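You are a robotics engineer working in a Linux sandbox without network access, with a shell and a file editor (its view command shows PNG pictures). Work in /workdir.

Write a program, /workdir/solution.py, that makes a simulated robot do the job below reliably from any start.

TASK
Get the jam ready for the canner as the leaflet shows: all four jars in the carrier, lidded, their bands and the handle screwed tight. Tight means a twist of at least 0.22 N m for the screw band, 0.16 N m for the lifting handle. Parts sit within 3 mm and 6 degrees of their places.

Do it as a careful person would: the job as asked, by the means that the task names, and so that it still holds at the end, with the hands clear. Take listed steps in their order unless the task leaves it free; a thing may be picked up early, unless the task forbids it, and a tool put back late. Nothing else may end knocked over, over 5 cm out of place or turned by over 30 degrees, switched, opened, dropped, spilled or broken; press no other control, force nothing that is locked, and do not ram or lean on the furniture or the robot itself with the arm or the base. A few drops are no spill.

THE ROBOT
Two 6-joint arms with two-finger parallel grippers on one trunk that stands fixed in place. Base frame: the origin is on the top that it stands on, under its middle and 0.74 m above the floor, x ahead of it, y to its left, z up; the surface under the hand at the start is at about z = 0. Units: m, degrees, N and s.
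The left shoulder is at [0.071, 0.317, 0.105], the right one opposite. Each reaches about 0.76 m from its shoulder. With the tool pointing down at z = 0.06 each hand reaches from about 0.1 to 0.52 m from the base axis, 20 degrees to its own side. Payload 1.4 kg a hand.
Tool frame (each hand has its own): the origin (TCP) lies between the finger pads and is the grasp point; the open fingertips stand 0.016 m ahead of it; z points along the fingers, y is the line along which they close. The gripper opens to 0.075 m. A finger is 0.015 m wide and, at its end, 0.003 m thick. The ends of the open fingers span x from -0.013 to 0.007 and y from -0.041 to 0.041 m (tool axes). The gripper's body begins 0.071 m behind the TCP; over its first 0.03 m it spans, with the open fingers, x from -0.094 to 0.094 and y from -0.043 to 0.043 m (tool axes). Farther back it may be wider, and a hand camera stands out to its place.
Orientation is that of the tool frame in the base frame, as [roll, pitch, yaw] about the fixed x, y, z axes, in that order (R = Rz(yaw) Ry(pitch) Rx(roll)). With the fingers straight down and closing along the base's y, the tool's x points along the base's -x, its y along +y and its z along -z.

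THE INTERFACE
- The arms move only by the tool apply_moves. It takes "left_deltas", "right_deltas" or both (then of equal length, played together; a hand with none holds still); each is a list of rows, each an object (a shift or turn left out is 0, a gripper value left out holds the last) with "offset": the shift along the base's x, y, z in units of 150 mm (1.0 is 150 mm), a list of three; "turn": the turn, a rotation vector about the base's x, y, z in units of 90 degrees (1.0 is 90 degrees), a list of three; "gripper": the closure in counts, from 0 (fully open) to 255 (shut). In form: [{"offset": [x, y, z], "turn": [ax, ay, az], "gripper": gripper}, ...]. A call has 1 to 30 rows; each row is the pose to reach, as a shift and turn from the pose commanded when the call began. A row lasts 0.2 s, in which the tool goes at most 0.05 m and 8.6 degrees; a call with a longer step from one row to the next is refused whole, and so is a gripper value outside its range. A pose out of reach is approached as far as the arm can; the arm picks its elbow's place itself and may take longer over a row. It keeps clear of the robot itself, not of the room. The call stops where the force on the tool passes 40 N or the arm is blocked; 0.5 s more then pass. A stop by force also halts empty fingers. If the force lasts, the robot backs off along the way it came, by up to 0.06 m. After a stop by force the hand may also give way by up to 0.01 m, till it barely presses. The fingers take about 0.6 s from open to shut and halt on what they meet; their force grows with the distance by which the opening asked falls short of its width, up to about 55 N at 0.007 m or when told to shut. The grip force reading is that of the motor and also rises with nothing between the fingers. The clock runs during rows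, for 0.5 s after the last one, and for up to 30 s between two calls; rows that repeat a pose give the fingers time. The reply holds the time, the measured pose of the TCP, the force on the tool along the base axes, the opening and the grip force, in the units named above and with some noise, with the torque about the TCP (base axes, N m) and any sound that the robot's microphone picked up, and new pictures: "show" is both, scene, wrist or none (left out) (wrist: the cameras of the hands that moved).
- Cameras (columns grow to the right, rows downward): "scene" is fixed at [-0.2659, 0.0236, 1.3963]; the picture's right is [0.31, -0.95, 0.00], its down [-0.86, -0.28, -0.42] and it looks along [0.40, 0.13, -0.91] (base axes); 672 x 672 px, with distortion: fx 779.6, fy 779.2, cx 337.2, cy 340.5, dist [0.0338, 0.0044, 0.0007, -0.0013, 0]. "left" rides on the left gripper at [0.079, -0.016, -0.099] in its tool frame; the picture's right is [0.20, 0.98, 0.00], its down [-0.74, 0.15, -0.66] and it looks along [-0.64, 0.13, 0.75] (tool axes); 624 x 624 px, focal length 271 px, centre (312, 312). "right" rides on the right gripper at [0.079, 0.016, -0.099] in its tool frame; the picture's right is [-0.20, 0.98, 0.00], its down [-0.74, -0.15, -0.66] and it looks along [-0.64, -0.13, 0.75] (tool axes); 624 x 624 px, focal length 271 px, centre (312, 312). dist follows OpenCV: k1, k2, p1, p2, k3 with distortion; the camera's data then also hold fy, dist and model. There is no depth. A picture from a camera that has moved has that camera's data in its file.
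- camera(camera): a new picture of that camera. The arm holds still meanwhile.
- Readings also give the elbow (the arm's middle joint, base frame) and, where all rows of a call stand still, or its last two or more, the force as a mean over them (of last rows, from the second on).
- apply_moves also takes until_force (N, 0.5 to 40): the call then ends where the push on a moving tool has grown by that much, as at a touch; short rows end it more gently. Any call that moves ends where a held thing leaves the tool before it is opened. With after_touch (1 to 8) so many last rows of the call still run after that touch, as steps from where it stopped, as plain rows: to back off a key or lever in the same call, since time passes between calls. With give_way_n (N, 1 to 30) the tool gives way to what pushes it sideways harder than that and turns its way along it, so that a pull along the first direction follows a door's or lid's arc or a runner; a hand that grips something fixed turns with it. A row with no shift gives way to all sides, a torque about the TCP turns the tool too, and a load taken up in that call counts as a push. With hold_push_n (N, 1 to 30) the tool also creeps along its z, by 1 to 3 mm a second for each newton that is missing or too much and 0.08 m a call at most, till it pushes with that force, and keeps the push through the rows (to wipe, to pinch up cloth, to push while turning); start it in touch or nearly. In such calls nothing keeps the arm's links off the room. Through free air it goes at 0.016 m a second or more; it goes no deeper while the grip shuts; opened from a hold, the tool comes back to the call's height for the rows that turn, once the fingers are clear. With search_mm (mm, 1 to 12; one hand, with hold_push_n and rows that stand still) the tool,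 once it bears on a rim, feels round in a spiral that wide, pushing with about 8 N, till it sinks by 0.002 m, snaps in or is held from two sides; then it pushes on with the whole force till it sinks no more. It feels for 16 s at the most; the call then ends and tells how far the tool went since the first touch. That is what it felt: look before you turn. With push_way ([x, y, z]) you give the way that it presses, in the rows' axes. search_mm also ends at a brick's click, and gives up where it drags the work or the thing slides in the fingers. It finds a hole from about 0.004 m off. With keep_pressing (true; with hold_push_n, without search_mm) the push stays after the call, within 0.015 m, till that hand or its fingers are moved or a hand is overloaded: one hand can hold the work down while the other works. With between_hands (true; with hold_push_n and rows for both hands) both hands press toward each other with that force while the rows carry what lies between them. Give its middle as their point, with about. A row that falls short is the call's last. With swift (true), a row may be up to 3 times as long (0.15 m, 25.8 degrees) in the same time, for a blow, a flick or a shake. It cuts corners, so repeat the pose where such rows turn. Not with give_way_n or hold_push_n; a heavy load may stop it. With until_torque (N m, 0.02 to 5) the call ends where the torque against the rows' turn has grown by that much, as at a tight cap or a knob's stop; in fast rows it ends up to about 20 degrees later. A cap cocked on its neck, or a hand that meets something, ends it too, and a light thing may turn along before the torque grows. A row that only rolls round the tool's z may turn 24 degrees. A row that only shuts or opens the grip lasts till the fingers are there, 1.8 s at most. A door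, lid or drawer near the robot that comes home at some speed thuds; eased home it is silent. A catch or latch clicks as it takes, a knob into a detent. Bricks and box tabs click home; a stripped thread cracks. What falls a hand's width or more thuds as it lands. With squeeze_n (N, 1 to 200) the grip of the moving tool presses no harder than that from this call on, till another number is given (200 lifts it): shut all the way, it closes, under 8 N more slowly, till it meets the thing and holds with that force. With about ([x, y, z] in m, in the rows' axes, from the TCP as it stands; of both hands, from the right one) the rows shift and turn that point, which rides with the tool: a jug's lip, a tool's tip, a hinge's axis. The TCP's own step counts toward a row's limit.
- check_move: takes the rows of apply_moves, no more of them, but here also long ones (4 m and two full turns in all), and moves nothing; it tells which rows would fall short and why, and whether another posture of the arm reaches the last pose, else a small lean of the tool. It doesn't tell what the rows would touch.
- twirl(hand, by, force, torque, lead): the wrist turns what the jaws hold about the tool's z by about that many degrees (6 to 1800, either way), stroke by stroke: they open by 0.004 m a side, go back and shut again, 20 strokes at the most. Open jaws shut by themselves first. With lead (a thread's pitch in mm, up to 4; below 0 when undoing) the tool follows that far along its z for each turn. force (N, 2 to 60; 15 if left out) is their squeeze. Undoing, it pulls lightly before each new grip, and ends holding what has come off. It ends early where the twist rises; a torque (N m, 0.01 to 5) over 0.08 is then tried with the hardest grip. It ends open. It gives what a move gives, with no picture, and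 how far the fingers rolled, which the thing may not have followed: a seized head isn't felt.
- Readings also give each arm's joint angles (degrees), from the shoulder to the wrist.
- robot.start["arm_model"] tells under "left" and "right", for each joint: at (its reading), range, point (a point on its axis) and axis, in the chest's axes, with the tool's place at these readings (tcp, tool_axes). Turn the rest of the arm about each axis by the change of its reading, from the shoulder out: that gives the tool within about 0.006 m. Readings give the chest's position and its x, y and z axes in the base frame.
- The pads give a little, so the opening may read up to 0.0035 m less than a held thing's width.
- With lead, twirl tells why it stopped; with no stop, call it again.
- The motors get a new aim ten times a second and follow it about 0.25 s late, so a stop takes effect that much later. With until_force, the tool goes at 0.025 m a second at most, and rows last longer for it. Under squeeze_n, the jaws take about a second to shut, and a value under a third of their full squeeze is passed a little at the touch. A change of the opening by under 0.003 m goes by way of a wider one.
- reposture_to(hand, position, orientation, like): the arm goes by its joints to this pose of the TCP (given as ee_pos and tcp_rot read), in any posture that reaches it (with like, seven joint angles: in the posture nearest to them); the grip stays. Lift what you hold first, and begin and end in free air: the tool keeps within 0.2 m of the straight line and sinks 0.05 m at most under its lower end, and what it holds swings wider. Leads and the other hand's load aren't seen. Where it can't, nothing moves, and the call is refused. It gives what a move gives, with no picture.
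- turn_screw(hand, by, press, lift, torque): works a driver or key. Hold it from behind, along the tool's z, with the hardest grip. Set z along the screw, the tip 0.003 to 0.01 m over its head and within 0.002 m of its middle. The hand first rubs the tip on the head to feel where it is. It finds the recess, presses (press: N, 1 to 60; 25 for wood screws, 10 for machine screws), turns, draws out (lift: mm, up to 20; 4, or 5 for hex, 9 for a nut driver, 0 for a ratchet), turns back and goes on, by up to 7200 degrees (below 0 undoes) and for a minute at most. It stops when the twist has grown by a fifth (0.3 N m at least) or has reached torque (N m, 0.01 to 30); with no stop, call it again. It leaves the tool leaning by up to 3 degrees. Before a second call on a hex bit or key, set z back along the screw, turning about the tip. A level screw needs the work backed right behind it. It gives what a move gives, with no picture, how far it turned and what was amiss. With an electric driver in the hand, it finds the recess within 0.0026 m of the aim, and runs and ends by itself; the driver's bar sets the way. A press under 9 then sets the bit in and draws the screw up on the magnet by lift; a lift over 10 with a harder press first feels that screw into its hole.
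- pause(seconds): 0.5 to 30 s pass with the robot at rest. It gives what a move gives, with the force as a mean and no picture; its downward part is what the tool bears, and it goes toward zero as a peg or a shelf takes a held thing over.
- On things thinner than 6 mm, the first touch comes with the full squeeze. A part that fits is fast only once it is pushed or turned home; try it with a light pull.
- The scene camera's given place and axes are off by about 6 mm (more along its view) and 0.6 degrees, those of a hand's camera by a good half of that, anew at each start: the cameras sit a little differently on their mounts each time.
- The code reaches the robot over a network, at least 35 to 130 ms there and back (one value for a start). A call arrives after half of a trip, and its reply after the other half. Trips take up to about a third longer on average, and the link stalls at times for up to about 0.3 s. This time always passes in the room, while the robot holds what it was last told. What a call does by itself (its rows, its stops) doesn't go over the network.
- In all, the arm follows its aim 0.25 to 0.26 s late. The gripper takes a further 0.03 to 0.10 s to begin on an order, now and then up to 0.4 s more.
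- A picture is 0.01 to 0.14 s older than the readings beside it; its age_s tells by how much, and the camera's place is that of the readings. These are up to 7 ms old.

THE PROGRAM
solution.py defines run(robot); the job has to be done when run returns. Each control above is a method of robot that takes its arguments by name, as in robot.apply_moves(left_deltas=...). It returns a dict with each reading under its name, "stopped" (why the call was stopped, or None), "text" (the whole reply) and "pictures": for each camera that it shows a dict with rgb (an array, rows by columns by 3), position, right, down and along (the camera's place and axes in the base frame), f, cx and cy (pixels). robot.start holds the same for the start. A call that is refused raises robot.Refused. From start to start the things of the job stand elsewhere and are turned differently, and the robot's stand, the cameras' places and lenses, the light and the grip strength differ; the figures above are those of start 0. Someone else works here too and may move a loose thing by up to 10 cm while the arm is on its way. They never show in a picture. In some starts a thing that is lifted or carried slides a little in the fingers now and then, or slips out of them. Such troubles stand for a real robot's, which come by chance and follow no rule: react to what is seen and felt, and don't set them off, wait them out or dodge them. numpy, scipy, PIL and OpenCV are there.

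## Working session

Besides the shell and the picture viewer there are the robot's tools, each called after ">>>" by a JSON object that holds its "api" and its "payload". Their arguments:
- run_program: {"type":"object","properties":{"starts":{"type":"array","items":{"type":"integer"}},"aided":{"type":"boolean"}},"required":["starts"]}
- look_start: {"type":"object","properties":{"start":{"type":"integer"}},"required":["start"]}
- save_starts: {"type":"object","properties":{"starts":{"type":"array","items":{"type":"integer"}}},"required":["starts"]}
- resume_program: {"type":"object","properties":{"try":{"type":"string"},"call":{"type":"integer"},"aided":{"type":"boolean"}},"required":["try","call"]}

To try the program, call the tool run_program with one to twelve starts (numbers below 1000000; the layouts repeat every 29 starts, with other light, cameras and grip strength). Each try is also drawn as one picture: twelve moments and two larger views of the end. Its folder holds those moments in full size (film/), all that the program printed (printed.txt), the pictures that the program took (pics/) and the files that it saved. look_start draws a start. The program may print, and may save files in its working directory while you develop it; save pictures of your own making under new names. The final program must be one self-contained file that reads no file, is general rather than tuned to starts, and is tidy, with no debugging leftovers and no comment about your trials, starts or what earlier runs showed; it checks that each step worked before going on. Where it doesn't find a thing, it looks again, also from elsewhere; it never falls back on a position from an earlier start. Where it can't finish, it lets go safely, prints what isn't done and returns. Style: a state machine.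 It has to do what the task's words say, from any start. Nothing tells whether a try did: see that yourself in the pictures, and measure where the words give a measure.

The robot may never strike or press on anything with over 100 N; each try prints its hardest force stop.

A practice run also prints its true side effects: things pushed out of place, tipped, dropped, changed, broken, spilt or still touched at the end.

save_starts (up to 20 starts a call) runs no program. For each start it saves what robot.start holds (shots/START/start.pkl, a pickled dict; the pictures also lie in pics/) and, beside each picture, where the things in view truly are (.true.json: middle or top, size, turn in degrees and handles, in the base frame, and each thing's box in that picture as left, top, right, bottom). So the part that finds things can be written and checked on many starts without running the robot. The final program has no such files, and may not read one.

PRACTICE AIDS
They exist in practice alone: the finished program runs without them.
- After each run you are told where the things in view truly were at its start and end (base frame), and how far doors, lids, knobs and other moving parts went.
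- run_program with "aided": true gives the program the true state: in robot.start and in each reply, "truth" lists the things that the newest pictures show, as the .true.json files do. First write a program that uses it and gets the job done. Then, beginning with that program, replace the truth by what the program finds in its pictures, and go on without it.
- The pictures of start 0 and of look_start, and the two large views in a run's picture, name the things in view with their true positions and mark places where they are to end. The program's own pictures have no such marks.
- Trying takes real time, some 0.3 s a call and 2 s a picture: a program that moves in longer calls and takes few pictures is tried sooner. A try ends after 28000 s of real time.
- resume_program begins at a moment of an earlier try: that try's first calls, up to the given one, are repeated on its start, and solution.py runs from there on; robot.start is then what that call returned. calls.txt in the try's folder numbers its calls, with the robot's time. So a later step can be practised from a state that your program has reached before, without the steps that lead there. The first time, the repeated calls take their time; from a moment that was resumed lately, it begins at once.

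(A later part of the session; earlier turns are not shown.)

View /tmp/m0.png

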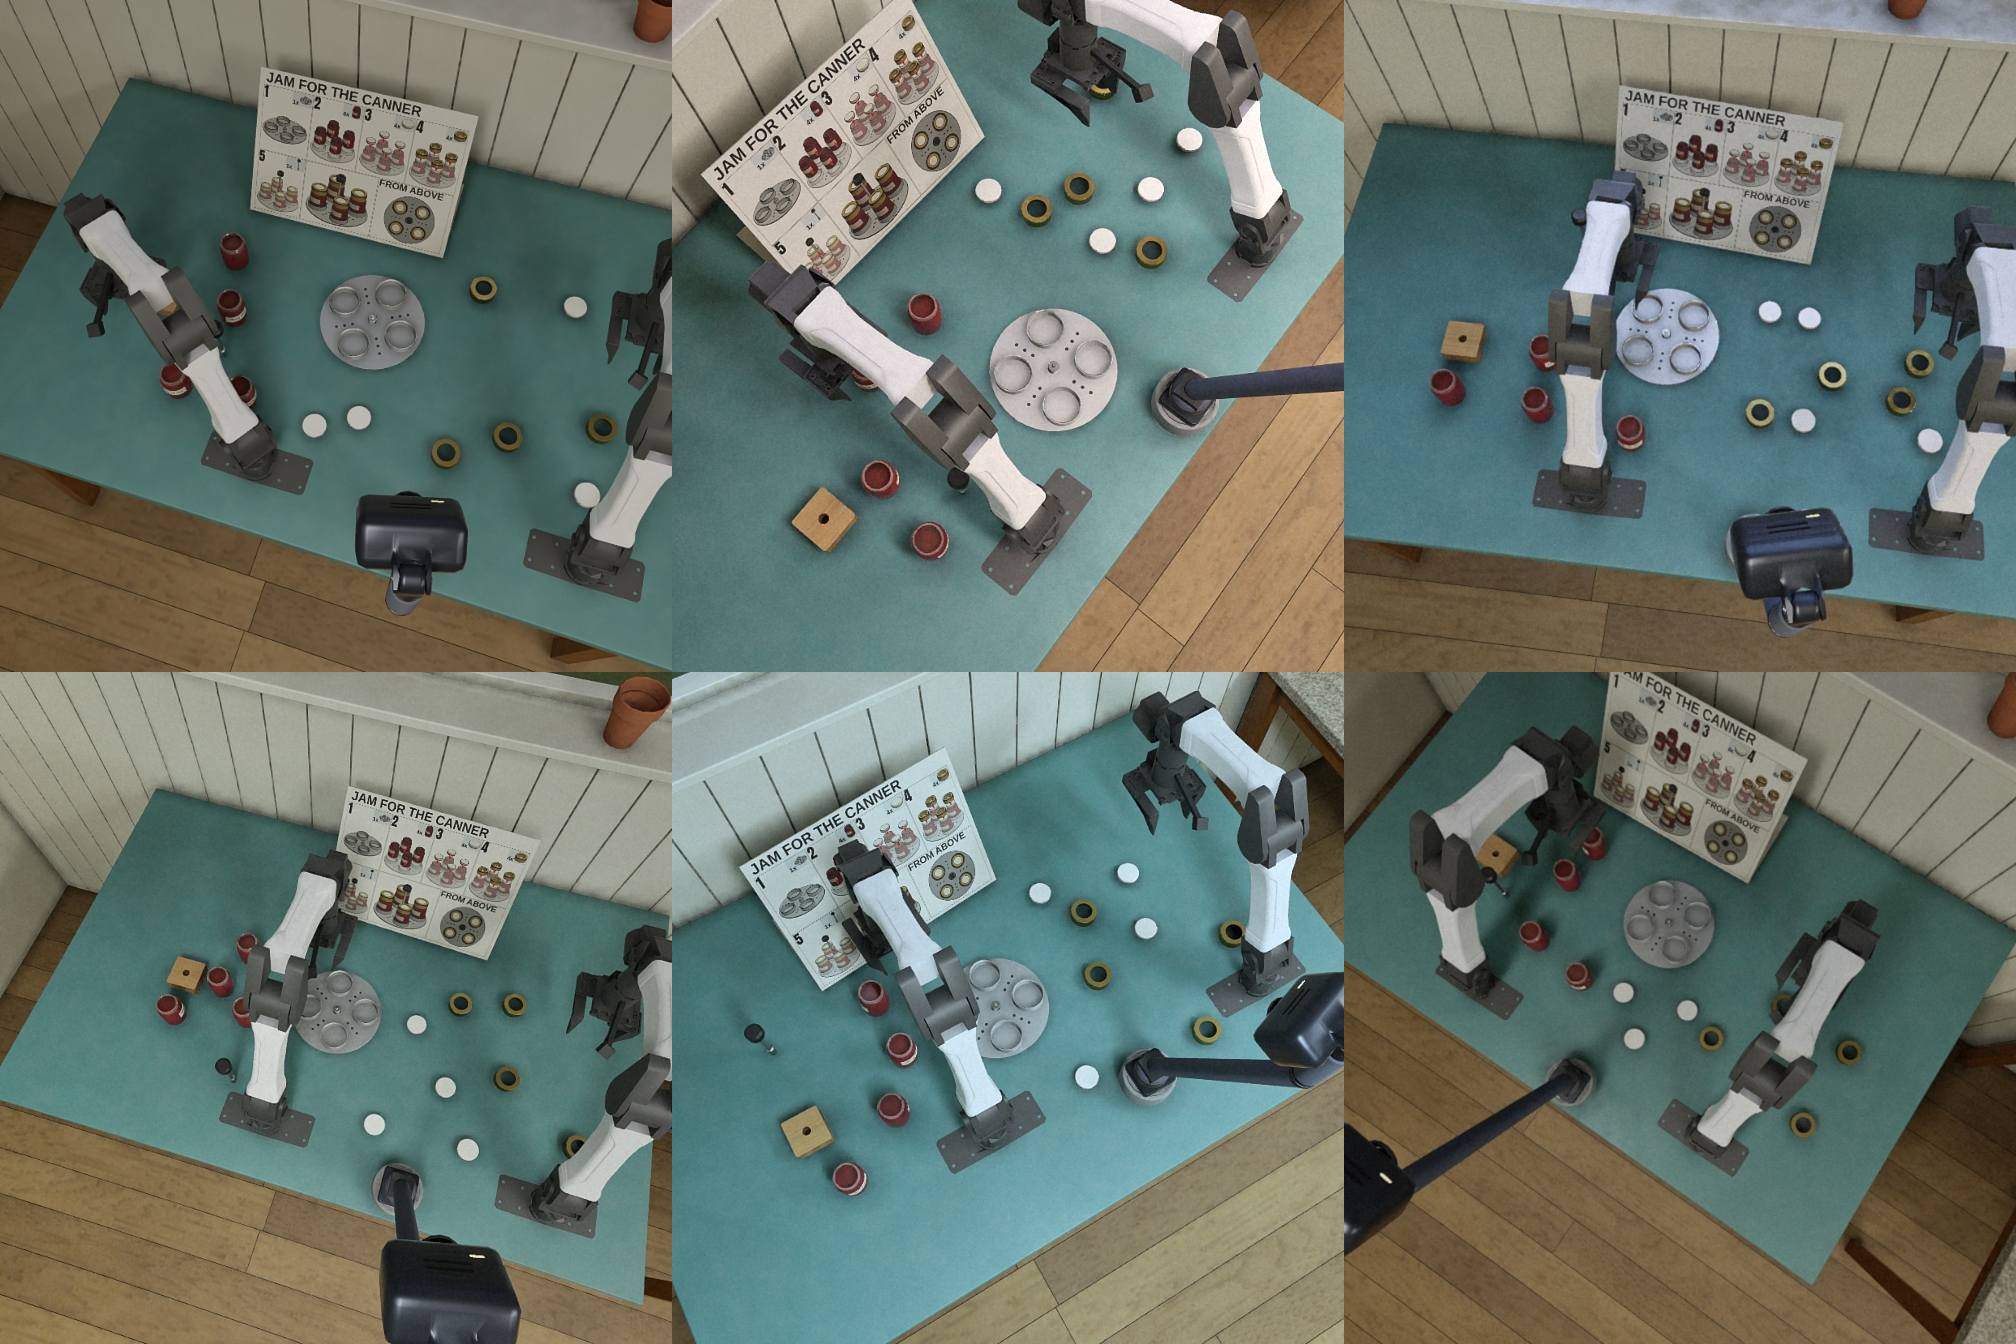

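View /tmp/m1.png

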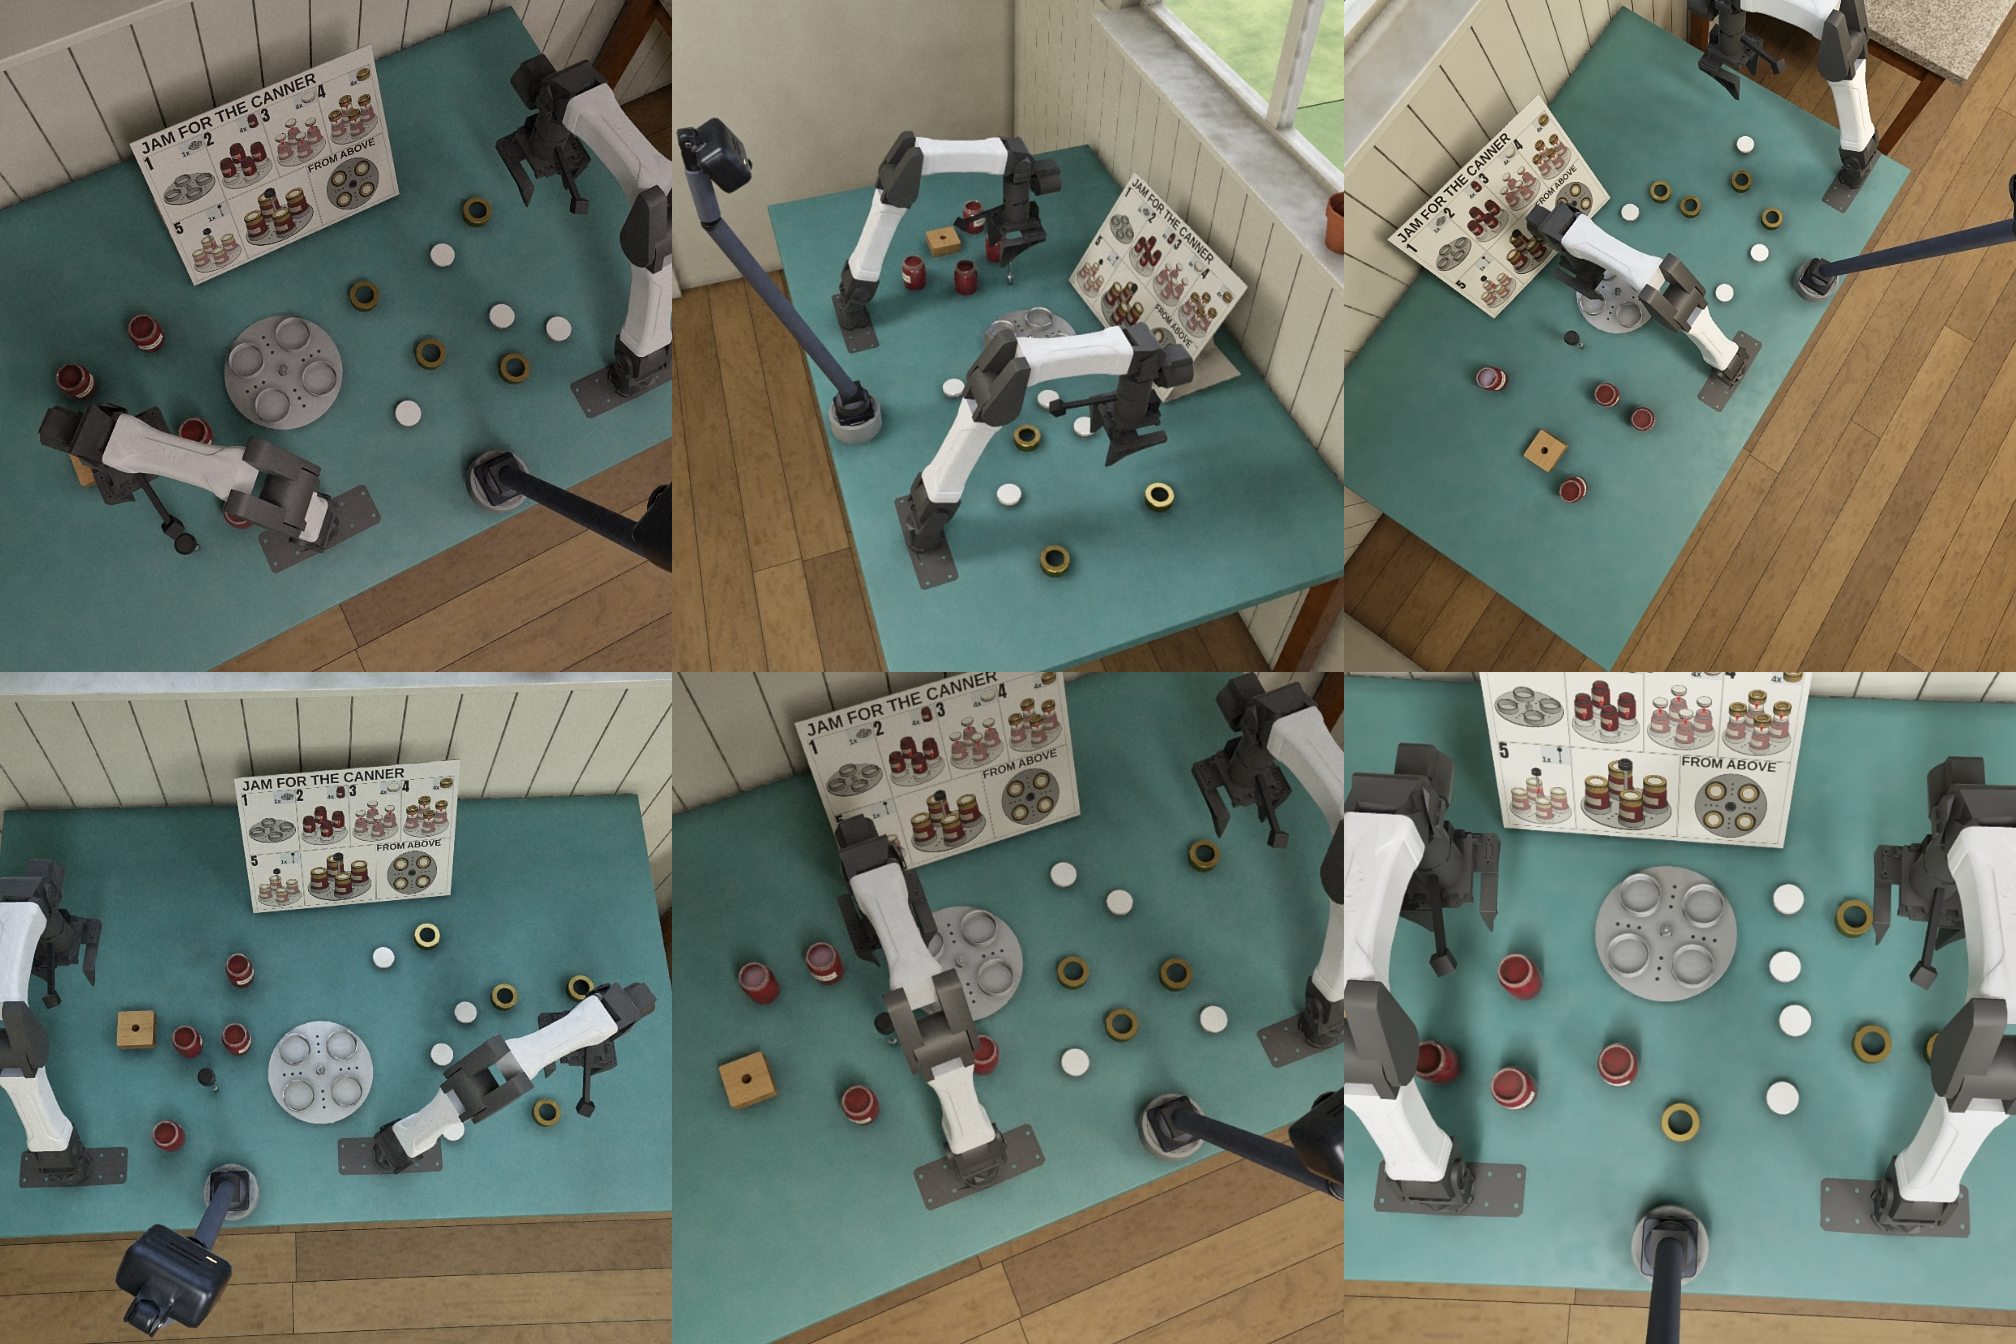

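```bash
cd /workdir; python3 -c "
import pickle, json, numpy as np
from PIL import Image
W=Image.new('RGB',(468*4,468*3))
for k,i in enumerate([1,3,7,8,13,17]):
    s=pickle.load(open(f'shots/{i}/start.pkl','rb'))
    for j,c in enumerate(['left','right']):
        n=k*2+j
        W.paste(Image.fromarray(s['pictures'][c]['rgb']).resize((468,468),Image.LANCZOS),((n%4)*468,(n//4)*468))
W.save(f'/tmp/m0.png')
for i in range(20):
    s=pickle.load(open(f'shots/{i}/start.pkl','rb'))
    p=s['pictures']
    print(i, p['scene']['f'],p['scene'].get('dist'), p['left']['f'],p['left'].get('dist'),p['left']['cx'],p['right']['f'],p['right']['rgb'].shape, s['arm_model']['left']['point'][0], s['arm_model']['right']['point'][0])
"
```

```text
0 779.6 [ 0.0338  0.0044  0.0007 -0.0013  0.    ] 270.7 None 312.0 270.7 (624, 624, 3) [0.06, 0.3, -0.0409] [0.06, -0.3, -0.0409]
1 897.9 [ 0.0338  0.0044  0.0007 -0.0013  0.    ] 270.7 None 312.0 270.7 (624, 624, 3) [0.06, 0.3, -0.0409] [0.06, -0.3, -0.0409]
2 766.4 [ 0.0338  0.0044  0.0007 -0.0013  0.    ] 270.7 None 312.0 270.7 (624, 624, 3) [0.06, 0.3, -0.0409] [0.06, -0.3, -0.0409]
3 518.7 [ 0.0338  0.0044  0.0007 -0.0013  0.    ] 270.7 None 312.0 270.7 (624, 624, 3) [0.06, 0.3, -0.0409] [0.06, -0.3, -0.0409]
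4 759.8 [ 0.0338  0.0044  0.0007 -0.0013  0.    ] 270.7 None 312.0 270.7 (624, 624, 3) [0.06, 0.3, -0.0409] [0.06, -0.3, -0.0409]
5 512.4 [ 0.0338  0.0044  0.0007 -0.0013  0.    ] 270.7 None 312.0 270.7 (624, 624, 3) [0.06, 0.3, -0.0409] [0.06, -0.3, -0.0409]
6 811.5 [ 0.0338  0.0044  0.0007 -0.0013  0.    ] 270.7 None 312.0 270.7 (624, 624, 3) [0.06, 0.3, -0.0409] [0.06, -0.3, -0.0409]
7 897.9 [ 0.0338  0.0044  0.0007 -0.0013  0.    ] 270.7 None 312.0 270.7 (624, 624, 3) [0.06, 0.3, -0.0409] [0.06, -0.3, -0.0409]
8 491.1 [ 0.0338  0.0044  0.0007 -0.0013  0.    ] 270.7 None 312.0 270.7 (624, 624, 3) [0.06, 0.3, -0.0409] [0.06, -0.3, -0.0409]
9 760.4 [ 0.0338  0.0044  0.0007 -0.0013  0.    ] 270.7 None 312.0 270.7 (624, 624, 3) [0.06, 0.3, -0.0409] [0.06, -0.3, -0.0409]
10 890.5 [ 0.0338  0.0044  0.0007 -0.0013  0.    ] 270.7 None 312.0 270.7 (624, 624, 3) [0.06, 0.3, -0.0409] [0.06, -0.3, -0.0409]
11 759.9 [ 0.0338  0.0044  0.0007 -0.0013  0.    ] 270.7 None 312.0 270.7 (624, 624, 3) [0.06, 0.3, -0.0409] [0.06, -0.3, -0.0409]
12 637.2 [ 0.0338  0.0044  0.0007 -0.0013  0.    ] 270.7 None 312.0 270.7 (624, 624, 3) [0.06, 0.3, -0.0409] [0.06, -0.3, -0.0409]
13 601.1 [ 0.0338  0.0044  0.0007 -0.0013  0.    ] 270.7 None 312.0 270.7 (624, 624, 3) [0.06, 0.3, -0.0409] [0.06, -0.3, -0.0409]
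14 687.0 [ 0.0338  0.0044  0.0007 -0.0013  0.    ] 270.7 None 312.0 270.7 (624, 624, 3) [0.06, 0.3, -0.0409] [0.06, -0.3, -0.0409]
15 566.9 [ 0.0338  0.0044  0.0007 -0.0013  0.    ] 270.7 None 312.0 270.7 (624, 624, 3) [0.06, 0.3, -0.0409] [0.06, -0.3, -0.0409]
16 564.3 [ 0.0338  0.0044  0.0007 -0.0013  0.    ] 270.7 None 312.0 270.7 (624, 624, 3) [0.06, 0.3, -0.0409] [0.06, -0.3, -0.0409]
17 623.8 [ 0.0338  0.0044  0.0007 -0.0013  0.    ] 270.7 None 312.0 270.7 (624, 624, 3) [0.06, 0.3, -0.0409] [0.06, -0.3, -0.0409]
18 897.9 [ 0.0338  0.0044  0.0007 -0.0013  0.    ] 270.7 None 312.0 270.7 (624, 624, 3) [0.06, 0.3, -0.0409] [0.06, -0.3, -0.0409]
19 627.5 [ 0.0338  0.0044  0.0007 -0.0013  0.    ] 270.7 None 312.0 270.7 (624, 624, 3) [0.06, 0.3, -0.0409] [0.06, -0.3, -0.0409]
```

View /tmp/m0.png

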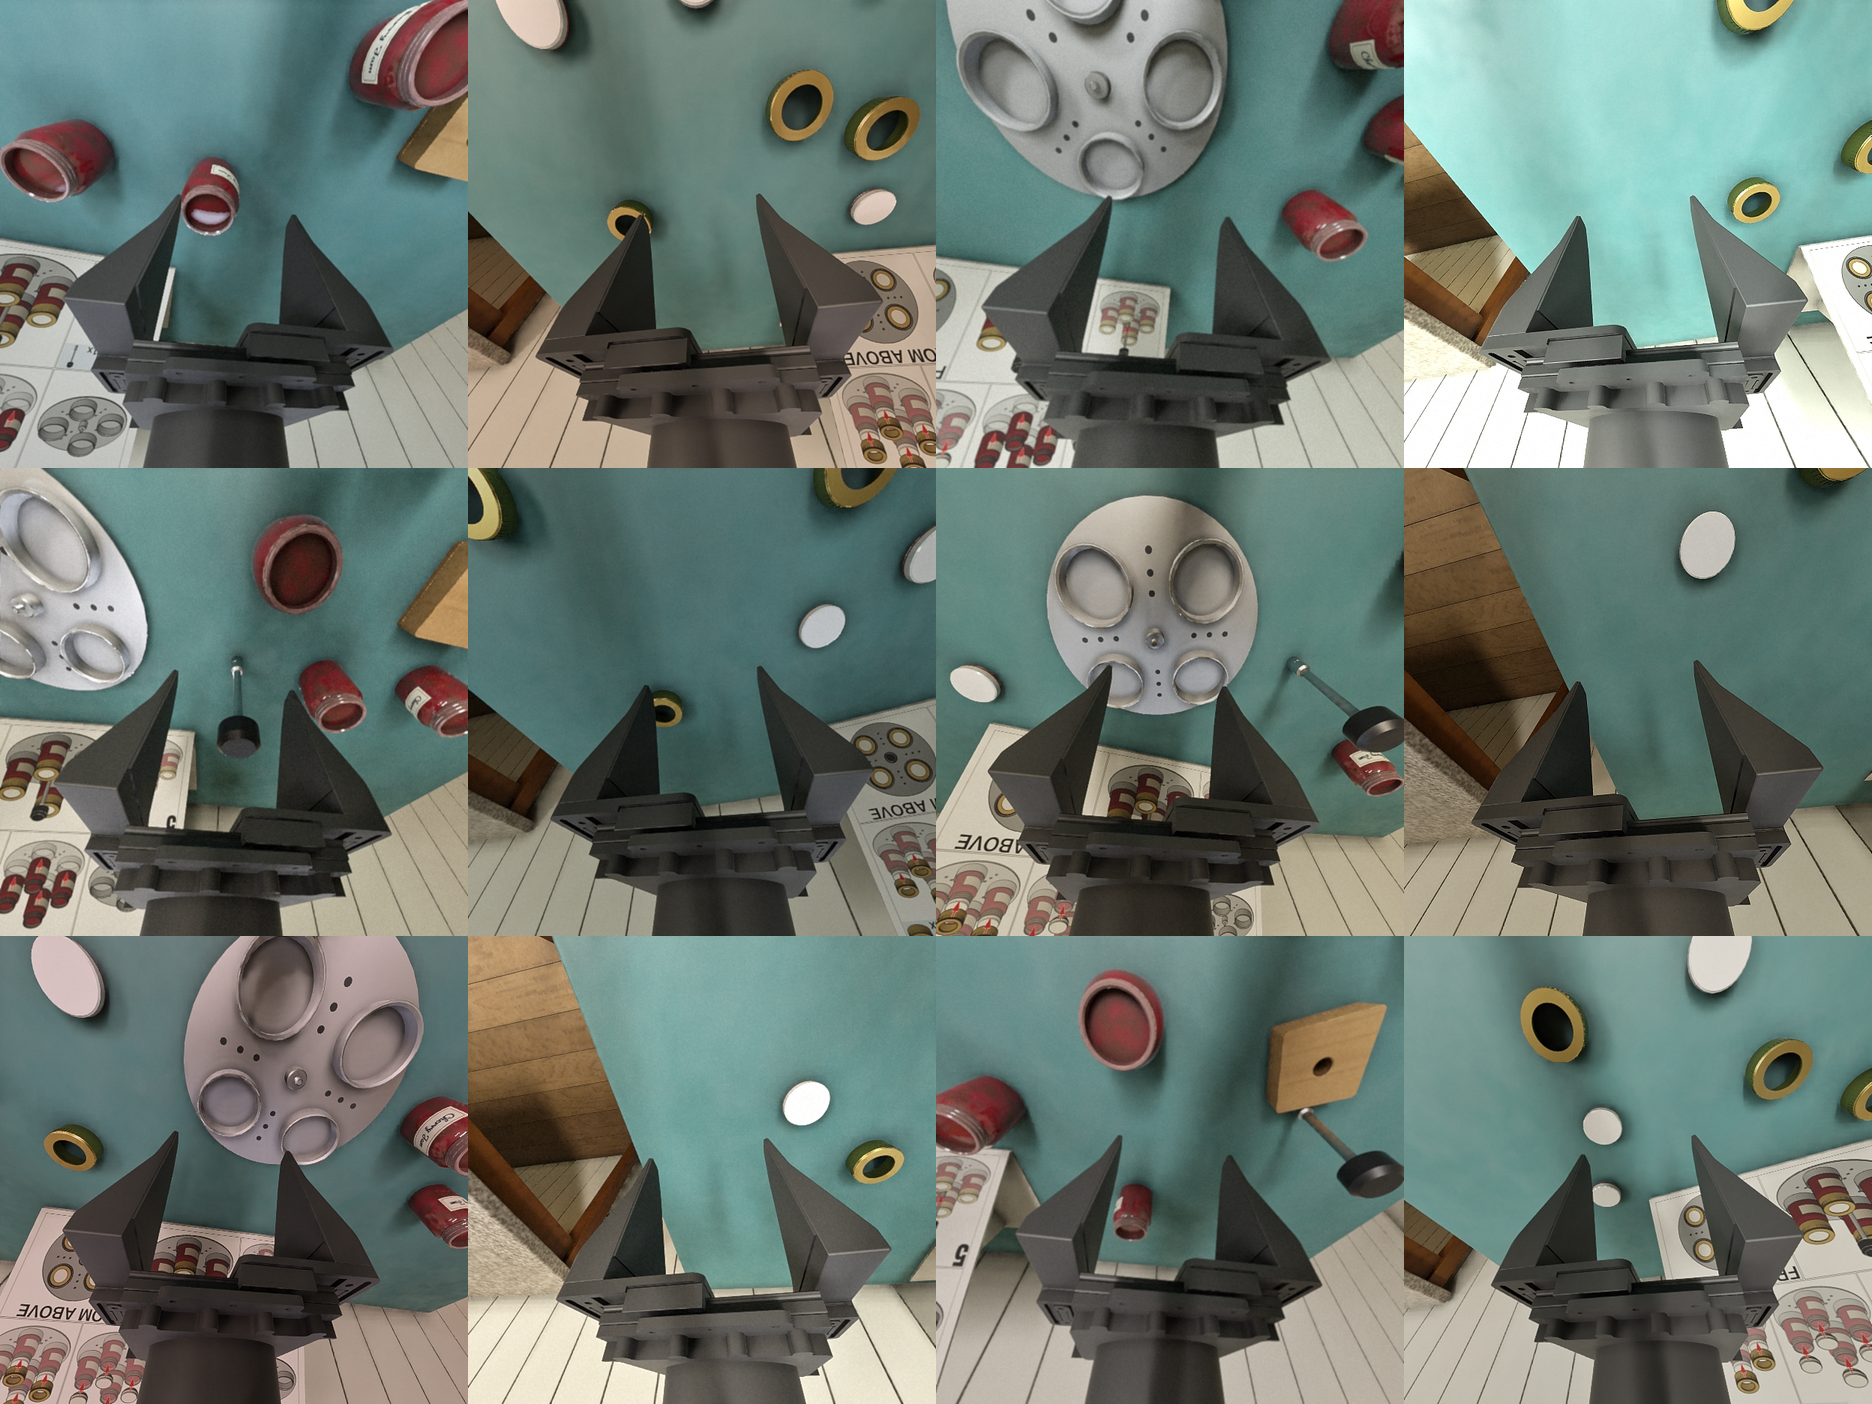

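```bash
mkdir -p /workdir/dev; cd /workdir/dev; cat > kin0.py <<'EOF'
import pickle, numpy as np
from scipy.spatial.transform import Rotation as Rot
np.set_printoptions(precision=4,suppress=True,linewidth=160)
def fk(m,q):
    R=np.eye(3);t=np.zeros(3);pts=[];ax=[]
    for j in range(7):
        a=np.array(m['axis'][j]);p=np.array(m['point'][j])
        pts.append(R@p+t);ax.append(R@a)
        if not a.any(): continue
        a=a/np.linalg.norm(a)
        Rj=Rot.from_rotvec(a*np.radians(q[j]-m['at'][j])).as_matrix()
        t=R@(p-Rj@p)+t;R=R@Rj
    return np.array(pts),np.array(ax),R@np.array(m['tcp'])+t,R@np.array(m['tool_axes']).T
for i in (0,9,12):
  s=pickle.load(open(f'../shots/{i}/start.pkl','rb'))
  for h in ('left','right'):
    m=s['arm_model'][h]
    pts,ax,p,R=fk(m,[0,0,0,90,90,90,0])
    print(i,h,m['range']);
    if i==0: print(np.c_[pts,ax]);
    print(p);print(R.T.ravel())
    Rt=Rot.from_euler('xyz',s[h+'_tcp_rot'],degrees=True).as_matrix();c=s['pictures'][h]
    print('cam',Rt.T@(c['position']-s[h+'_ee_pos']),Rt.T@c['right'],Rt.T@c['down'],Rt.T@c['along'])
EOF
python3 kin0.py
```

```text
0 left [[-148.0, 173.0], [-88.0, 118.0], [0.0, 0.0], [2.0, 175.0], [-88.0, 88.0], [2.0, 178.0], [-118.0, 118.0]]
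[[ 0.06    0.3    -0.0409  0.      0.     -1.    ]
 [ 0.08    0.3     0.     -0.      1.      0.    ]
 [ 0.08    0.3     0.      0.      0.      0.    ]
 [ 0.08    0.2999  0.2641 -0.      1.     -0.    ]
 [ 0.325   0.2999  0.324  -0.      1.     -0.    ]
 [ 0.3645  0.3     0.25    1.      0.      0.    ]
 [ 0.325   0.3     0.2147 -0.      0.0001  1.    ]]
[0.2811 0.2999 0.0837]
[-1.     -0.      0.     -0.      1.     -0.0001  0.     -0.0001 -1.    ]
cam [ 0.0796 -0.0176 -0.0988] [0.2035 0.979  0.0021] [-0.7368  0.1545 -0.6582] [-0.6447  0.1324  0.7528]
0 right [[-148.0, 173.0], [-88.0, 118.0], [0.0, 0.0], [2.0, 175.0], [-88.0, 88.0], [2.0, 178.0], [-118.0, 118.0]]
[[ 0.06   -0.3    -0.0409  0.      0.      1.    ]
 [ 0.08   -0.3     0.      0.      1.      0.    ]
 [ 0.08   -0.3     0.      0.      0.      0.    ]
 [ 0.08   -0.3     0.2641  0.      1.     -0.    ]
 [ 0.325  -0.3     0.324   0.      1.     -0.    ]
 [ 0.3645 -0.3     0.2501 -1.      0.     -0.    ]
 [ 0.325  -0.3     0.2148  0.      0.     -1.    ]]
[ 0.281  -0.3     0.0837]
[-1.      0.0001 -0.0001  0.0001  1.      0.      0.      0.     -1.    ]
cam [ 0.0792  0.0157 -0.0994] [-0.2019  0.9794  0.0006] [-0.7373 -0.1516 -0.6583] [-0.6447 -0.1334  0.7527]
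9 left [[-148.0, 173.0], [-88.0, 118.0], [0.0, 0.0], [2.0, 175.0], [-88.0, 88.0], [2.0, 178.0], [-118.0, 118.0]]
[0.281  0.3    0.0838]
[-1.     -0.     -0.      0.      1.     -0.     -0.     -0.0001 -1.    ]
cam [ 0.0776 -0.0168 -0.0991] [ 0.203   0.9792 -0.0003] [-0.7395  0.1531 -0.6555] [-0.6419  0.1332  0.7552]
9 right [[-148.0, 173.0], [-88.0, 118.0], [0.0, 0.0], [2.0, 175.0], [-88.0, 88.0], [2.0, 178.0], [-118.0, 118.0]]
[ 0.281  -0.3     0.0838]
[-1.      0.0001 -0.0001  0.0001  1.      0.0001  0.0001  0.0001 -1.    ]
cam [ 0.0786  0.0163 -0.0993] [-0.2028  0.9793 -0.0004] [-0.7399 -0.1534 -0.655 ] [-0.6415 -0.1325  0.7556]
12 left [[-148.0, 173.0], [-88.0, 118.0], [0.0, 0.0], [2.0, 175.0], [-88.0, 88.0], [2.0, 178.0], [-118.0, 118.0]]
[0.2809 0.3    0.0837]
[-1.      0.0001 -0.      0.0001  1.     -0.0001 -0.     -0.     -1.0001]
cam [ 0.079  -0.0153 -0.0991] [ 0.202   0.9793 -0.0002] [-0.7385  0.1523 -0.6568] [-0.6432  0.1329  0.754 ]
12 right [[-148.0, 173.0], [-88.0, 118.0], [0.0, 0.0], [2.0, 175.0], [-88.0, 88.0], [2.0, 178.0], [-118.0, 118.0]]
[ 0.281  -0.3     0.0837]
[-1.      0.      0.0001  0.0001  1.     -0.0001 -0.0002 -0.0001 -1.    ]
cam [ 0.0789  0.0166 -0.0994] [-0.2036  0.9791 -0.0006] [-0.738  -0.1539 -0.6571] [-0.6434 -0.1333  0.7538]
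```

>>> {"api": "save_starts", "payload": {"starts": [20,21,22,23,24,25,26,27,28,29,30,31,32,33,34,35,36,37,38,39]}}

```text
shots/20: start.pkl, pics/000_scene.true.json, pics/000_right.true.json, pics/000_left.true.json
shots/21: start.pkl, pics/000_scene.true.json, pics/000_right.true.json, pics/000_left.true.json
shots/22: start.pkl, pics/000_scene.true.json, pics/000_right.true.json, pics/000_left.true.json
shots/23: start.pkl, pics/000_scene.true.json, pics/000_right.true.json, pics/000_left.true.json
shots/24: start.pkl, pics/000_scene.true.json, pics/000_right.true.json, pics/000_left.true.json
shots/25: start.pkl, pics/000_scene.true.json, pics/000_right.true.json, pics/000_left.true.json
shots/26: start.pkl, pics/000_scene.true.json, pics/000_right.true.json, pics/000_left.true.json
shots/27: start.pkl, pics/000_scene.true.json, pics/000_right.true.json, pics/000_left.true.json
shots/28: start.pkl, pics/000_scene.true.json, pics/000_right.true.json, pics/000_left.true.json
shots/29: start.pkl, pics/000_scene.true.json, pics/000_right.true.json, pics/000_left.true.json
shots/30: start.pkl, pics/000_scene.true.json, pics/000_right.true.json, pics/000_left.true.json
shots/31: start.pkl, pics/000_scene.true.json, pics/000_right.true.json, pics/000_left.true.json
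shots/32: start.pkl, pics/000_scene.true.json, pics/000_right.true.json, pics/000_left.true.json
shots/33: start.pkl, pics/000_scene.true.json, pics/000_right.true.json, pics/000_left.true.json
shots/34: start.pkl, pics/000_scene.true.json, pics/000_right.true.json, pics/000_left.true.json
shots/35: start.pkl, pics/000_scene.true.json, pics/000_right.true.json, pics/000_left.true.json
shots/36: start.pkl, pics/000_scene.true.json, pics/000_right.true.json, pics/000_left.true.json
shots/37: start.pkl, pics/000_scene.true.json, pics/000_right.true.json, pics/000_left.true.json
shots/38: start.pkl, pics/000_scene.true.json, pics/000_right.true.json, pics/000_left.true.json
shots/39: start.pkl, pics/000_scene.true.json, pics/000_right.true.json, pics/000_left.true.json
```

```bash
cd /workdir; python3 -c "
import pickle, json, numpy as np
B={'L':np.array([.06,.3]),'R':np.array([.06,-.3])}
for i in range(40):
    d={}
    for c in ('scene','left','right'):
        for th in json.load(open(f'shots/{i}/pics/000_{c}.true.json'))['things']:
            l=d.setdefault(th['name'],[])
            if th['centre'] not in l: l.append(th['centre'])
    f=lambda n:' '.join('%2d/%2d'%tuple(round(100*np.linalg.norm(np.array(p[:2])-B[h])) for h in 'LR') for p in d.get(n,[]))
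    s=pickle.load(open(f'shots/{i}/start.pkl','rb'))
    print('%2d'%i,'C',d['jar carrier'][0][:2],f('jar carrier'),'| J',f('jam jar'),'| L',f('jar lid'),'| B',f('screw band'),'| H',f('lifting handle'), '|', np.round(s['pictures']['scene']['position'],1), [k for k in d if k not in ('jar carrier','jam jar','jar lid','screw band','lifting handle','handle holder','leaflet')])
"
```

```text
 0 C [0.398, 0.18] 36/59 | J 13/68 22/80 31/79 43/88 | L 69/49 59/12 12/53 20/47 | B 56/55 46/25 34/30 64/25 | H 23/76 | [-0.3  0.   1.4] []
 1 C [0.199, 0.081] 26/41 | J 16/73 25/73 39/57 36/68 | L 61/20 49/26 58/47 73/23 | B 54/38 80/40 58/32 50/18 | H 13/64 | [-0.   0.4  1.4] []
 2 C [0.387, 0.202] 34/60 | J 13/55 19/73 28/77 33/91 | L 42/29 63/17 54/45 50/50 | B 50/33 60/24 34/36 67/32 | H 52/86 | [-0.2  0.1  1.4] []
 3 C [0.343, 0.228] 29/60 | J 40/85 33/90 24/75 33/84 | L 43/18 23/38 40/46 39/30 | B 53/26 62/43 51/46 66/14 | H 12/70 | [-0.1  0.1  1.1] []
 4 C [0.267, 0.173] 24/52 | J 22/70 18/75 26/86 34/75 | L 60/34 50/46 51/24 20/40 | B 48/37 45/15 62/11 37/31 | H 44/95 | [-0.2  0.4  1.4] []
 5 C [0.413, 0.028] 45/48 | J 16/57 23/44 31/65 41/70 | L 32/36 37/26 79/50 47/28 | B 77/21 53/21 68/34 83/37 | H 21/70 | [ 0.1 -0.2  1.1] []
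 6 C [0.331, 0.244] 28/61 | J 13/71 45/85 48/96 26/76 | L 55/15 24/40 54/39 49/24 | B 64/40 36/35 41/49 44/20 | H 20/80 | [-0.   0.3  1.4] []
 7 C [0.409, 0.103] 40/53 | J 39/80 43/91 27/68 18/70 | L 59/17 49/40 32/36 59/39 | B 75/24 52/29 79/44 | H 37/71 | [-0.1 -1.2  1.4] []
 8 C [0.396, 0.284] 34/67 | J 30/84 45/104 24/82 56/103 | L 19/46 59/29 31/32 47/58 | B 49/29 49/50 43/43 40/24 | H 37/82 | [0.1 0.5 1.2] []
 9 C [0.228, -0.172] 50/21 | J 39/37 31/45 19/42 49/47 | L 74/22 82/33 73/40 72/13 | B 90/40 91/31 83/46 106/52 | H 30/36 | [-0.1 -0.2  1.5] []
10 C [0.387, 0.204] 34/60 | J 17/56 21/75 46/92 41/82 | L 51/39 23/41 45/17 52/50 | B 32/33 66/35 35/41 45/25 | H 24/70 | [-0.1  0.3  1.4] []
11 C [0.435, 0.027] 46/50 | J 30/60 28/42 16/54 17/65 | L 47/21 53/29 56/36 62/46 | B 32/31 61/22 68/41 70/23 | H  | [ 0.1 -0.   1.1] []
12 C [0.364, 0.301] 30/67 | J 51/96 22/80 32/83 28/88 | L 49/27 63/51 40/53 39/37 | B 34/29 51/49 49/36 25/44 | H 54/112 | [0.1 0.5 1.2] []
13 C [0.355, 0.342] 30/71 | J 23/82 38/95 50/99 36/86 | L 31/53 61/36 10/53 46/50 | B 44/37 23/37 47/61 59/47 | H 32/86 | [0.2 0.1 1.1] []
14 C [0.386, 0.19] 34/59 | J 42/86 49/99 19/79 42/78 | L 33/28 20/44 14/51 60/42 | B 64/29 38/40 46/48 52/22 | H 17/70 | [-0.2  0.3  1.4] []
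15 C [0.372, 0.212] 32/60 | J 49/94 33/91 18/74 34/81 | L 51/20 32/34 30/30 47/34 | B 45/46 72/44 58/28 62/52 | H 48/103 | [0.  0.3 1.2] []
16 C [0.259, -0.115] 46/27 | J 25/43 50/70 35/52 21/39 | L 69/13 99/49 79/20 79/37 | B 66/22 76/24 87/29 85/33 | H 26/56 | [-0.1 -0.1  1.1] []
17 C [0.212, 0.051] 29/38 | J 51/76 28/61 43/56 20/75 | L 82/47 57/12 56/26 73/36 | B 53/47 69/26 57/37 76/18 | H 34/79 | [0.  0.2 1.1] []
18 C [0.38, 0.19] 34/59 | J 26/82 39/80 14/61 25/73 | L 58/30 50/13 36/37 | B 48/37 64/25 20/41 39/25 | H 42/100 | [-0.1 -0.7  1.1] []
19 C [0.281, -0.192] 54/25 | J 35/38 42/50 24/38 24/45 | L 79/39 67/11 74/27 82/24 | B 97/38 86/33 90/41 99/44 | H 41/19 | [-0.1 -0.4  1.2] []
20 C [0.286, 0.195] 25/54 | J 40/66 24/72 47/54 33/75 | L 61/40 63/11 37/30 44/18 | B 50/25 76/39 50/40 63/30 | H 24/78 | [-0.3  0.7  1.2] []
21 C [0.372, 0.27] 31/65 | J 23/83 18/75 50/98 45/89 | L 69/38 63/29 37/47 47/53 | B 14/46 52/29 36/26 45/17 | H 54/107 | [-0.2  0.   1.5] []
22 C [0.424, 0.19] 38/61 | J 14/74 22/71 44/89 35/83 | L 24/49 67/33 49/22 | B 39/30 65/11 60/39 56/57 | H 35/76 | [0.1 0.3 1.1] []
23 C [0.344, 0.017] 40/43 | J 24/37 19/71 16/53 42/64 | L 77/31 84/42 54/29 43/19 | B 70/22 78/20 76/38 62/53 | H 33/57 | [ 0.2 -0.3  1.1] []
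24 C [0.417, 0.152] 39/58 | J 48/98 28/73 45/75 47/87 | L 19/52 46/27 25/40 43/38 | B 49/34 77/25 66/44 60/47 | H 16/62 | [ 0.  -0.3  1.5] []
25 C [0.399, 0.243] 34/64 | J 12/68 18/52 38/96 30/80 | L 51/28 38/24 38/43 44/34 | B 35/37 56/11 50/49 70/28 | H 46/94 | [0.1 0.2 1.2] []
26 C [0.412, 0.229] 36/64 | J 48/90 31/79 44/82 | L 69/48 49/22 52/12 41/45 | B 27/34 70/30 56/48 23/50 | H 30/90 | [0.1 0.2 1.2] []
27 C [0.294, 0.09] 31/45 | J 42/85 34/72 22/70 23/80 | L 59/23 70/32 69/23 48/36 | B 42/21 54/42 60/32 73/44 | H 36/66 | [0.1 0.1 1.1] []
28 C [0.264, 0.284] 20/62 | J 53/111 43/95 47/94 29/86 | L 28/46 45/42 37/38 43/61 | B 40/27 28/35 36/51 50/20 | H 24/83 | [-0.1  0.3  1.5] []
29 C [0.398, 0.18] 36/59 | J 13/68 22/80 31/79 43/88 | L 69/49 59/12 12/53 20/47 | B 56/55 46/25 34/30 64/25 | H 23/76 | [0.1 0.2 1.1] []
30 C [0.199, 0.081] 26/41 | J 16/73 25/73 39/57 36/68 | L 61/20 49/26 58/47 73/23 | B 54/38 80/40 58/32 50/18 | H 13/64 | [-0.   0.4  1.4] []
31 C [0.387, 0.202] 34/60 | J 13/55 19/73 28/77 33/91 | L 42/29 63/17 54/45 50/50 | B 50/33 60/24 34/36 67/32 | H 52/86 | [0.1 0.2 1.1] []
32 C [0.343, 0.228] 29/60 | J 40/85 33/90 24/75 33/84 | L 43/18 23/38 40/46 39/30 | B 53/26 62/43 51/46 66/14 | H 12/70 | [-0.2 -0.3  1. ] []
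33 C [0.267, 0.173] 24/52 | J 22/70 18/75 26/86 34/75 | L 60/34 50/46 51/24 20/40 | B 48/37 45/15 62/11 37/31 | H 44/95 | [-0.1  0.4  1.1] []
34 C [0.413, 0.028] 45/48 | J 16/57 23/44 31/65 41/70 | L 32/36 37/26 79/50 47/28 | B 77/21 53/21 68/34 83/37 | H 21/70 | [ 0.1 -0.1  1.1] []
35 C [0.331, 0.244] 28/61 | J 13/71 45/85 48/96 26/76 | L 55/15 24/40 54/39 49/24 | B 64/40 36/35 41/49 44/20 | H 20/80 | [0.1 0.4 1. ] []
36 C [0.409, 0.103] 40/53 | J 39/80 43/91 27/68 18/70 | L 59/17 49/40 32/36 59/39 | B 75/24 43/33 52/29 79/44 | H 37/71 | [-0.4 -1.1  0.4] []
37 C [0.396, 0.284] 34/67 | J 30/84 45/104 24/82 56/103 | L 19/46 59/29 31/32 47/58 | B 49/29 49/50 43/43 40/24 | H 37/82 | [0.1 0.5 1.2] []
38 C [0.228, -0.172] 50/21 | J 39/37 31/45 19/42 49/47 | L 74/22 82/33 73/40 72/13 | B 90/40 91/31 83/46 106/52 | H 30/36 | [-0.1 -0.2  1.5] []
39 C [0.387, 0.204] 34/60 | J 17/56 21/75 46/92 41/82 | L 51/39 23/41 45/17 52/50 | B 32/33 66/35 35/41 45/25 | H 24/70 | [-0.3 -0.4  0.7] []
```

```bash
cd /workdir/dev; cat > kin.py <<'EOF'
import numpy as np
from scipy.spatial.transform import Rotation as Rot
np.set_printoptions(precision=4,suppress=True,linewidth=170)
SIDE={'left':1,'right':-1}
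def rot(v): return Rot.from_rotvec(v).as_matrix()
def rvec(R): return Rot.from_matrix(R).as_rotvec()
def rz(a): return rot([0,0,a])
def ry(a): return rot([0,a,0])
def rx(a): return rot([a,0,0])
DOWN=np.diag([-1.,1,-1])
def base(h): return np.array([.06,.3*SIDE[h],0])
def qphys(h,q7):
    s=SIDE[h];q=np.radians(q7)
    return np.array([-s*q[0],q[1],q[3],q[4],s*(q[5]-np.pi/2),s*q[6]])
def fk(h,q,full=False):
    R=rz(q[0]);p0=base(h);p1=p0+R@[.02,0,.105];a=[np.array([0,0,1.]),R[:,1],R[:,1],R[:,1]]
    R=R@ry(q[1]);p2=p1+R@[0,0,.264]
    R=R@ry(q[2]-np.pi/2);p3=p2+R@[.245,0,.06]
    R=R@ry(q[3]-np.pi/2);p4=p3+R@[0,0,-.074];a.append(R[:,0])
    R=R@rx(q[4]);a.append(R[:,2]);R=R@rz(q[5])
    p=p4+R@[-.044,0,-.1663]
    if full: return p,R@DOWN,np.array([p0,p1,p2,p3,p4,p4]),np.array(a)
    return p,R@DOWN
def ik(h,p,R):
    w=p-R@[.044,0,.1663]-base(h)
    q1=np.arctan2(w[1],w[0]);M=rz(-q1)@R@DOWN
    q5=np.arcsin(np.clip(-M[1,2],-1,1));pitch=np.arctan2(M[0,2],M[2,2]);q6=np.arctan2(M[1,0],M[1,1])
    x=np.hypot(w[0],w[1])-.02+.074*np.sin(pitch);z=w[2]-.105+.074*np.cos(pitch)
    l1,l2,off=.264,np.hypot(.245,.06),np.arctan2(.06,.245)
    c=(x*x+z*z-l1*l1-l2*l2)/(2*l1*l2)
    if abs(c)>1: return None
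    e=np.arccos(c);q2=np.arctan2(x,z)-np.arctan2(l2*np.sin(e),l1+l2*np.cos(e));q3=e+off
    return np.array([q1,q2,q3,np.pi+pitch-q2-q3,q5,q6])
LO=np.radians([-148,-88,2,-88,-88,-118]);HI=np.radians([148,118,175,88,88,118])
def margin(q): return -99 if q is None else np.degrees(min((q-LO).min(),(HI-q).min()))
def pose_at(h,p,roll=0,lean=0,side=0):
    """tool pose with the wrist roll and outward lean given (degrees)"""
    p=np.array(p,float);b=p-base(h);a=np.arctan2(b[1],b[0])
    for _ in range(30):
        R=rz(a)@ry(-np.radians(lean))@rx(np.radians(side))@rz(np.radians(roll))@DOWN
        w=p-R@[.044,0,.1663]-base(h);a=np.arctan2(w[1],w[0])
    return R
EOF
cat > exp.py <<'EOF'
import pickle
class Rec:
    def __init__(s,robot):
        s.r=robot;s.log=[('start',{},robot.start)];s.last=robot.start
        s.cmd={h:s.pose(h) for h in SIDE}
    def call(s,name,**k):
        try: o=getattr(s.r,name)(**k)
        except s.r.Refused as e:
            print('REFUSED',name,e);return None
        s.log.append((name,dict(k,cmd={h:(c[0].copy(),c[1].copy()) for h,c in s.cmd.items()}),o))
        if 'left_ee_pos' in o: s.last=o
        return o
    def pose(s,h): return np.array(s.last[h+'_ee_pos']),Rot.from_euler('xyz',s.last[h+'_tcp_rot'],degrees=True).as_matrix()
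    def delta(s,h,dp,dr=(0,0,0),grip=None,step=.04,astep=7.5,hold=0,**k):
        dp=np.array(dp,float);dr=np.array(dr,float)
        n=max(1,int(np.ceil(max(np.linalg.norm(dp)/step,np.degrees(np.linalg.norm(dr))/astep))))
        o=None;done=0
        while done<n:
            m=min(30-hold,n-done)
            rows=[{'offset':list(dp*(i+1)/n/.15),'turn':list(dr*(i+1)/n/(np.pi/2))} for i in range(m)]
            done+=m
            kk=dict(k)
            if done==n: rows+=[dict(rows[-1]) for _ in range(hold)]
            else: kk.pop('show',None)
            if grip is not None:
                for r in rows: r['gripper']=int(grip)
            s.cmd[h]=(s.cmd[h][0]+dp*m/n,rot(dr*m/n)@s.cmd[h][1])
            o=s.call('apply_moves',**{h+'_deltas':rows},**kk)
            if o is None or o['stopped']: print('STOP',o and o['stopped']);break
        return o
    def goto(s,h,p,R,**k):
        c=s.cmd[h];return s.delta(h,np.array(p)-c[0],rvec(R@c[1].T),**k)
    def fix(s,h,p,R,**k):
        c=s.pose(h);return s.delta(h,np.array(p)-c[0],rvec(R@c[1].T),**k)
    def say(s,h,tag=''):
        p,R=s.pose(h);c=s.cmd[h];o=s.last
        print(tag,'t%.1f'%o['time'],'p',p,'lag',np.round((p-c[0])*1e3,1),np.round(np.degrees(rvec(R@c[1].T)),1),'F',o[h+'_ft_force'],'M',o[h+'_moment'],'w',o[h+'_grip_width'],o[h+'_finger_force'])
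    def truth(s,name,o=None):
        t=(o or s.last).get('truth')
        if isinstance(t,dict): t=t.get('things',t)
        return [x for x in t if x['name']==name]
    def save(s): pickle.dump(s.log,open('log.pkl','wb'))
EOF
cat > e1.py <<'EOF'
def run(robot):
    r=Rec(robot);h='left'
    print(type(robot.start['truth']),str(robot.start['truth'])[:300])
    try:
        C=np.array(r.truth('jar carrier')[0]['centre'])
        first=True
        for dx,dy,z,roll,lean in [(0,0,.12,0,0),(0,0,.08,0,0),(0,0,.05,0,0),(0,0,.12,0,0),(0,0,.12,45,0),(0,0,.12,90,0),(0,0,.12,45,0),(0,0,.12,0,0),(0,0,.12,-45,0),(0,0,.12,-90,0),(0,0,.12,-45,0),(0,0,.12,0,0),(0,.05,.12,0,0),(0,0,.12,0,0),(0,-.05,.12,0,0),(0,0,.12,0,0),(-.08,0,.12,0,0),(0,0,.12,0,0),(0,0,.2,0,20),(0,0,.12,0,0),(-.13,0,.1,0,0),(.06,0,.09,0,0)]:
            p=np.array([C[0]+dx,C[1]+dy,z]);R=pose_at(h,p,roll,lean)
            o=r.goto(h,p,R,hold=2,show='wrist');r.say(h,str((dx,dy,z,roll,lean))+' m%.0f'%margin(ik(h,p,R)))
            if first: print(o['text']);print(o.keys());first=False
        r.goto(h,[C[0],C[1],.11],pose_at(h,C));r.say(h)
        for d in ([.002,0,0],)*4+([-.002,0,0],)*5+([0,.002,0],)*4+([0,-.002,0],)*5+([0,0,.002],)*4+([0,0,-.002],)*6:
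            r.delta(h,d);r.say(h,str(d))
        o=r.call('check_move',left_deltas=[{'offset':[2,0,0]}]);print(o)
        o=r.call('camera',camera='scene');print(o.keys(),o['text'])
    finally: r.save()
EOF
cat kin.py exp.py e1.py > ../solution.py
```

```text
(no output)
```

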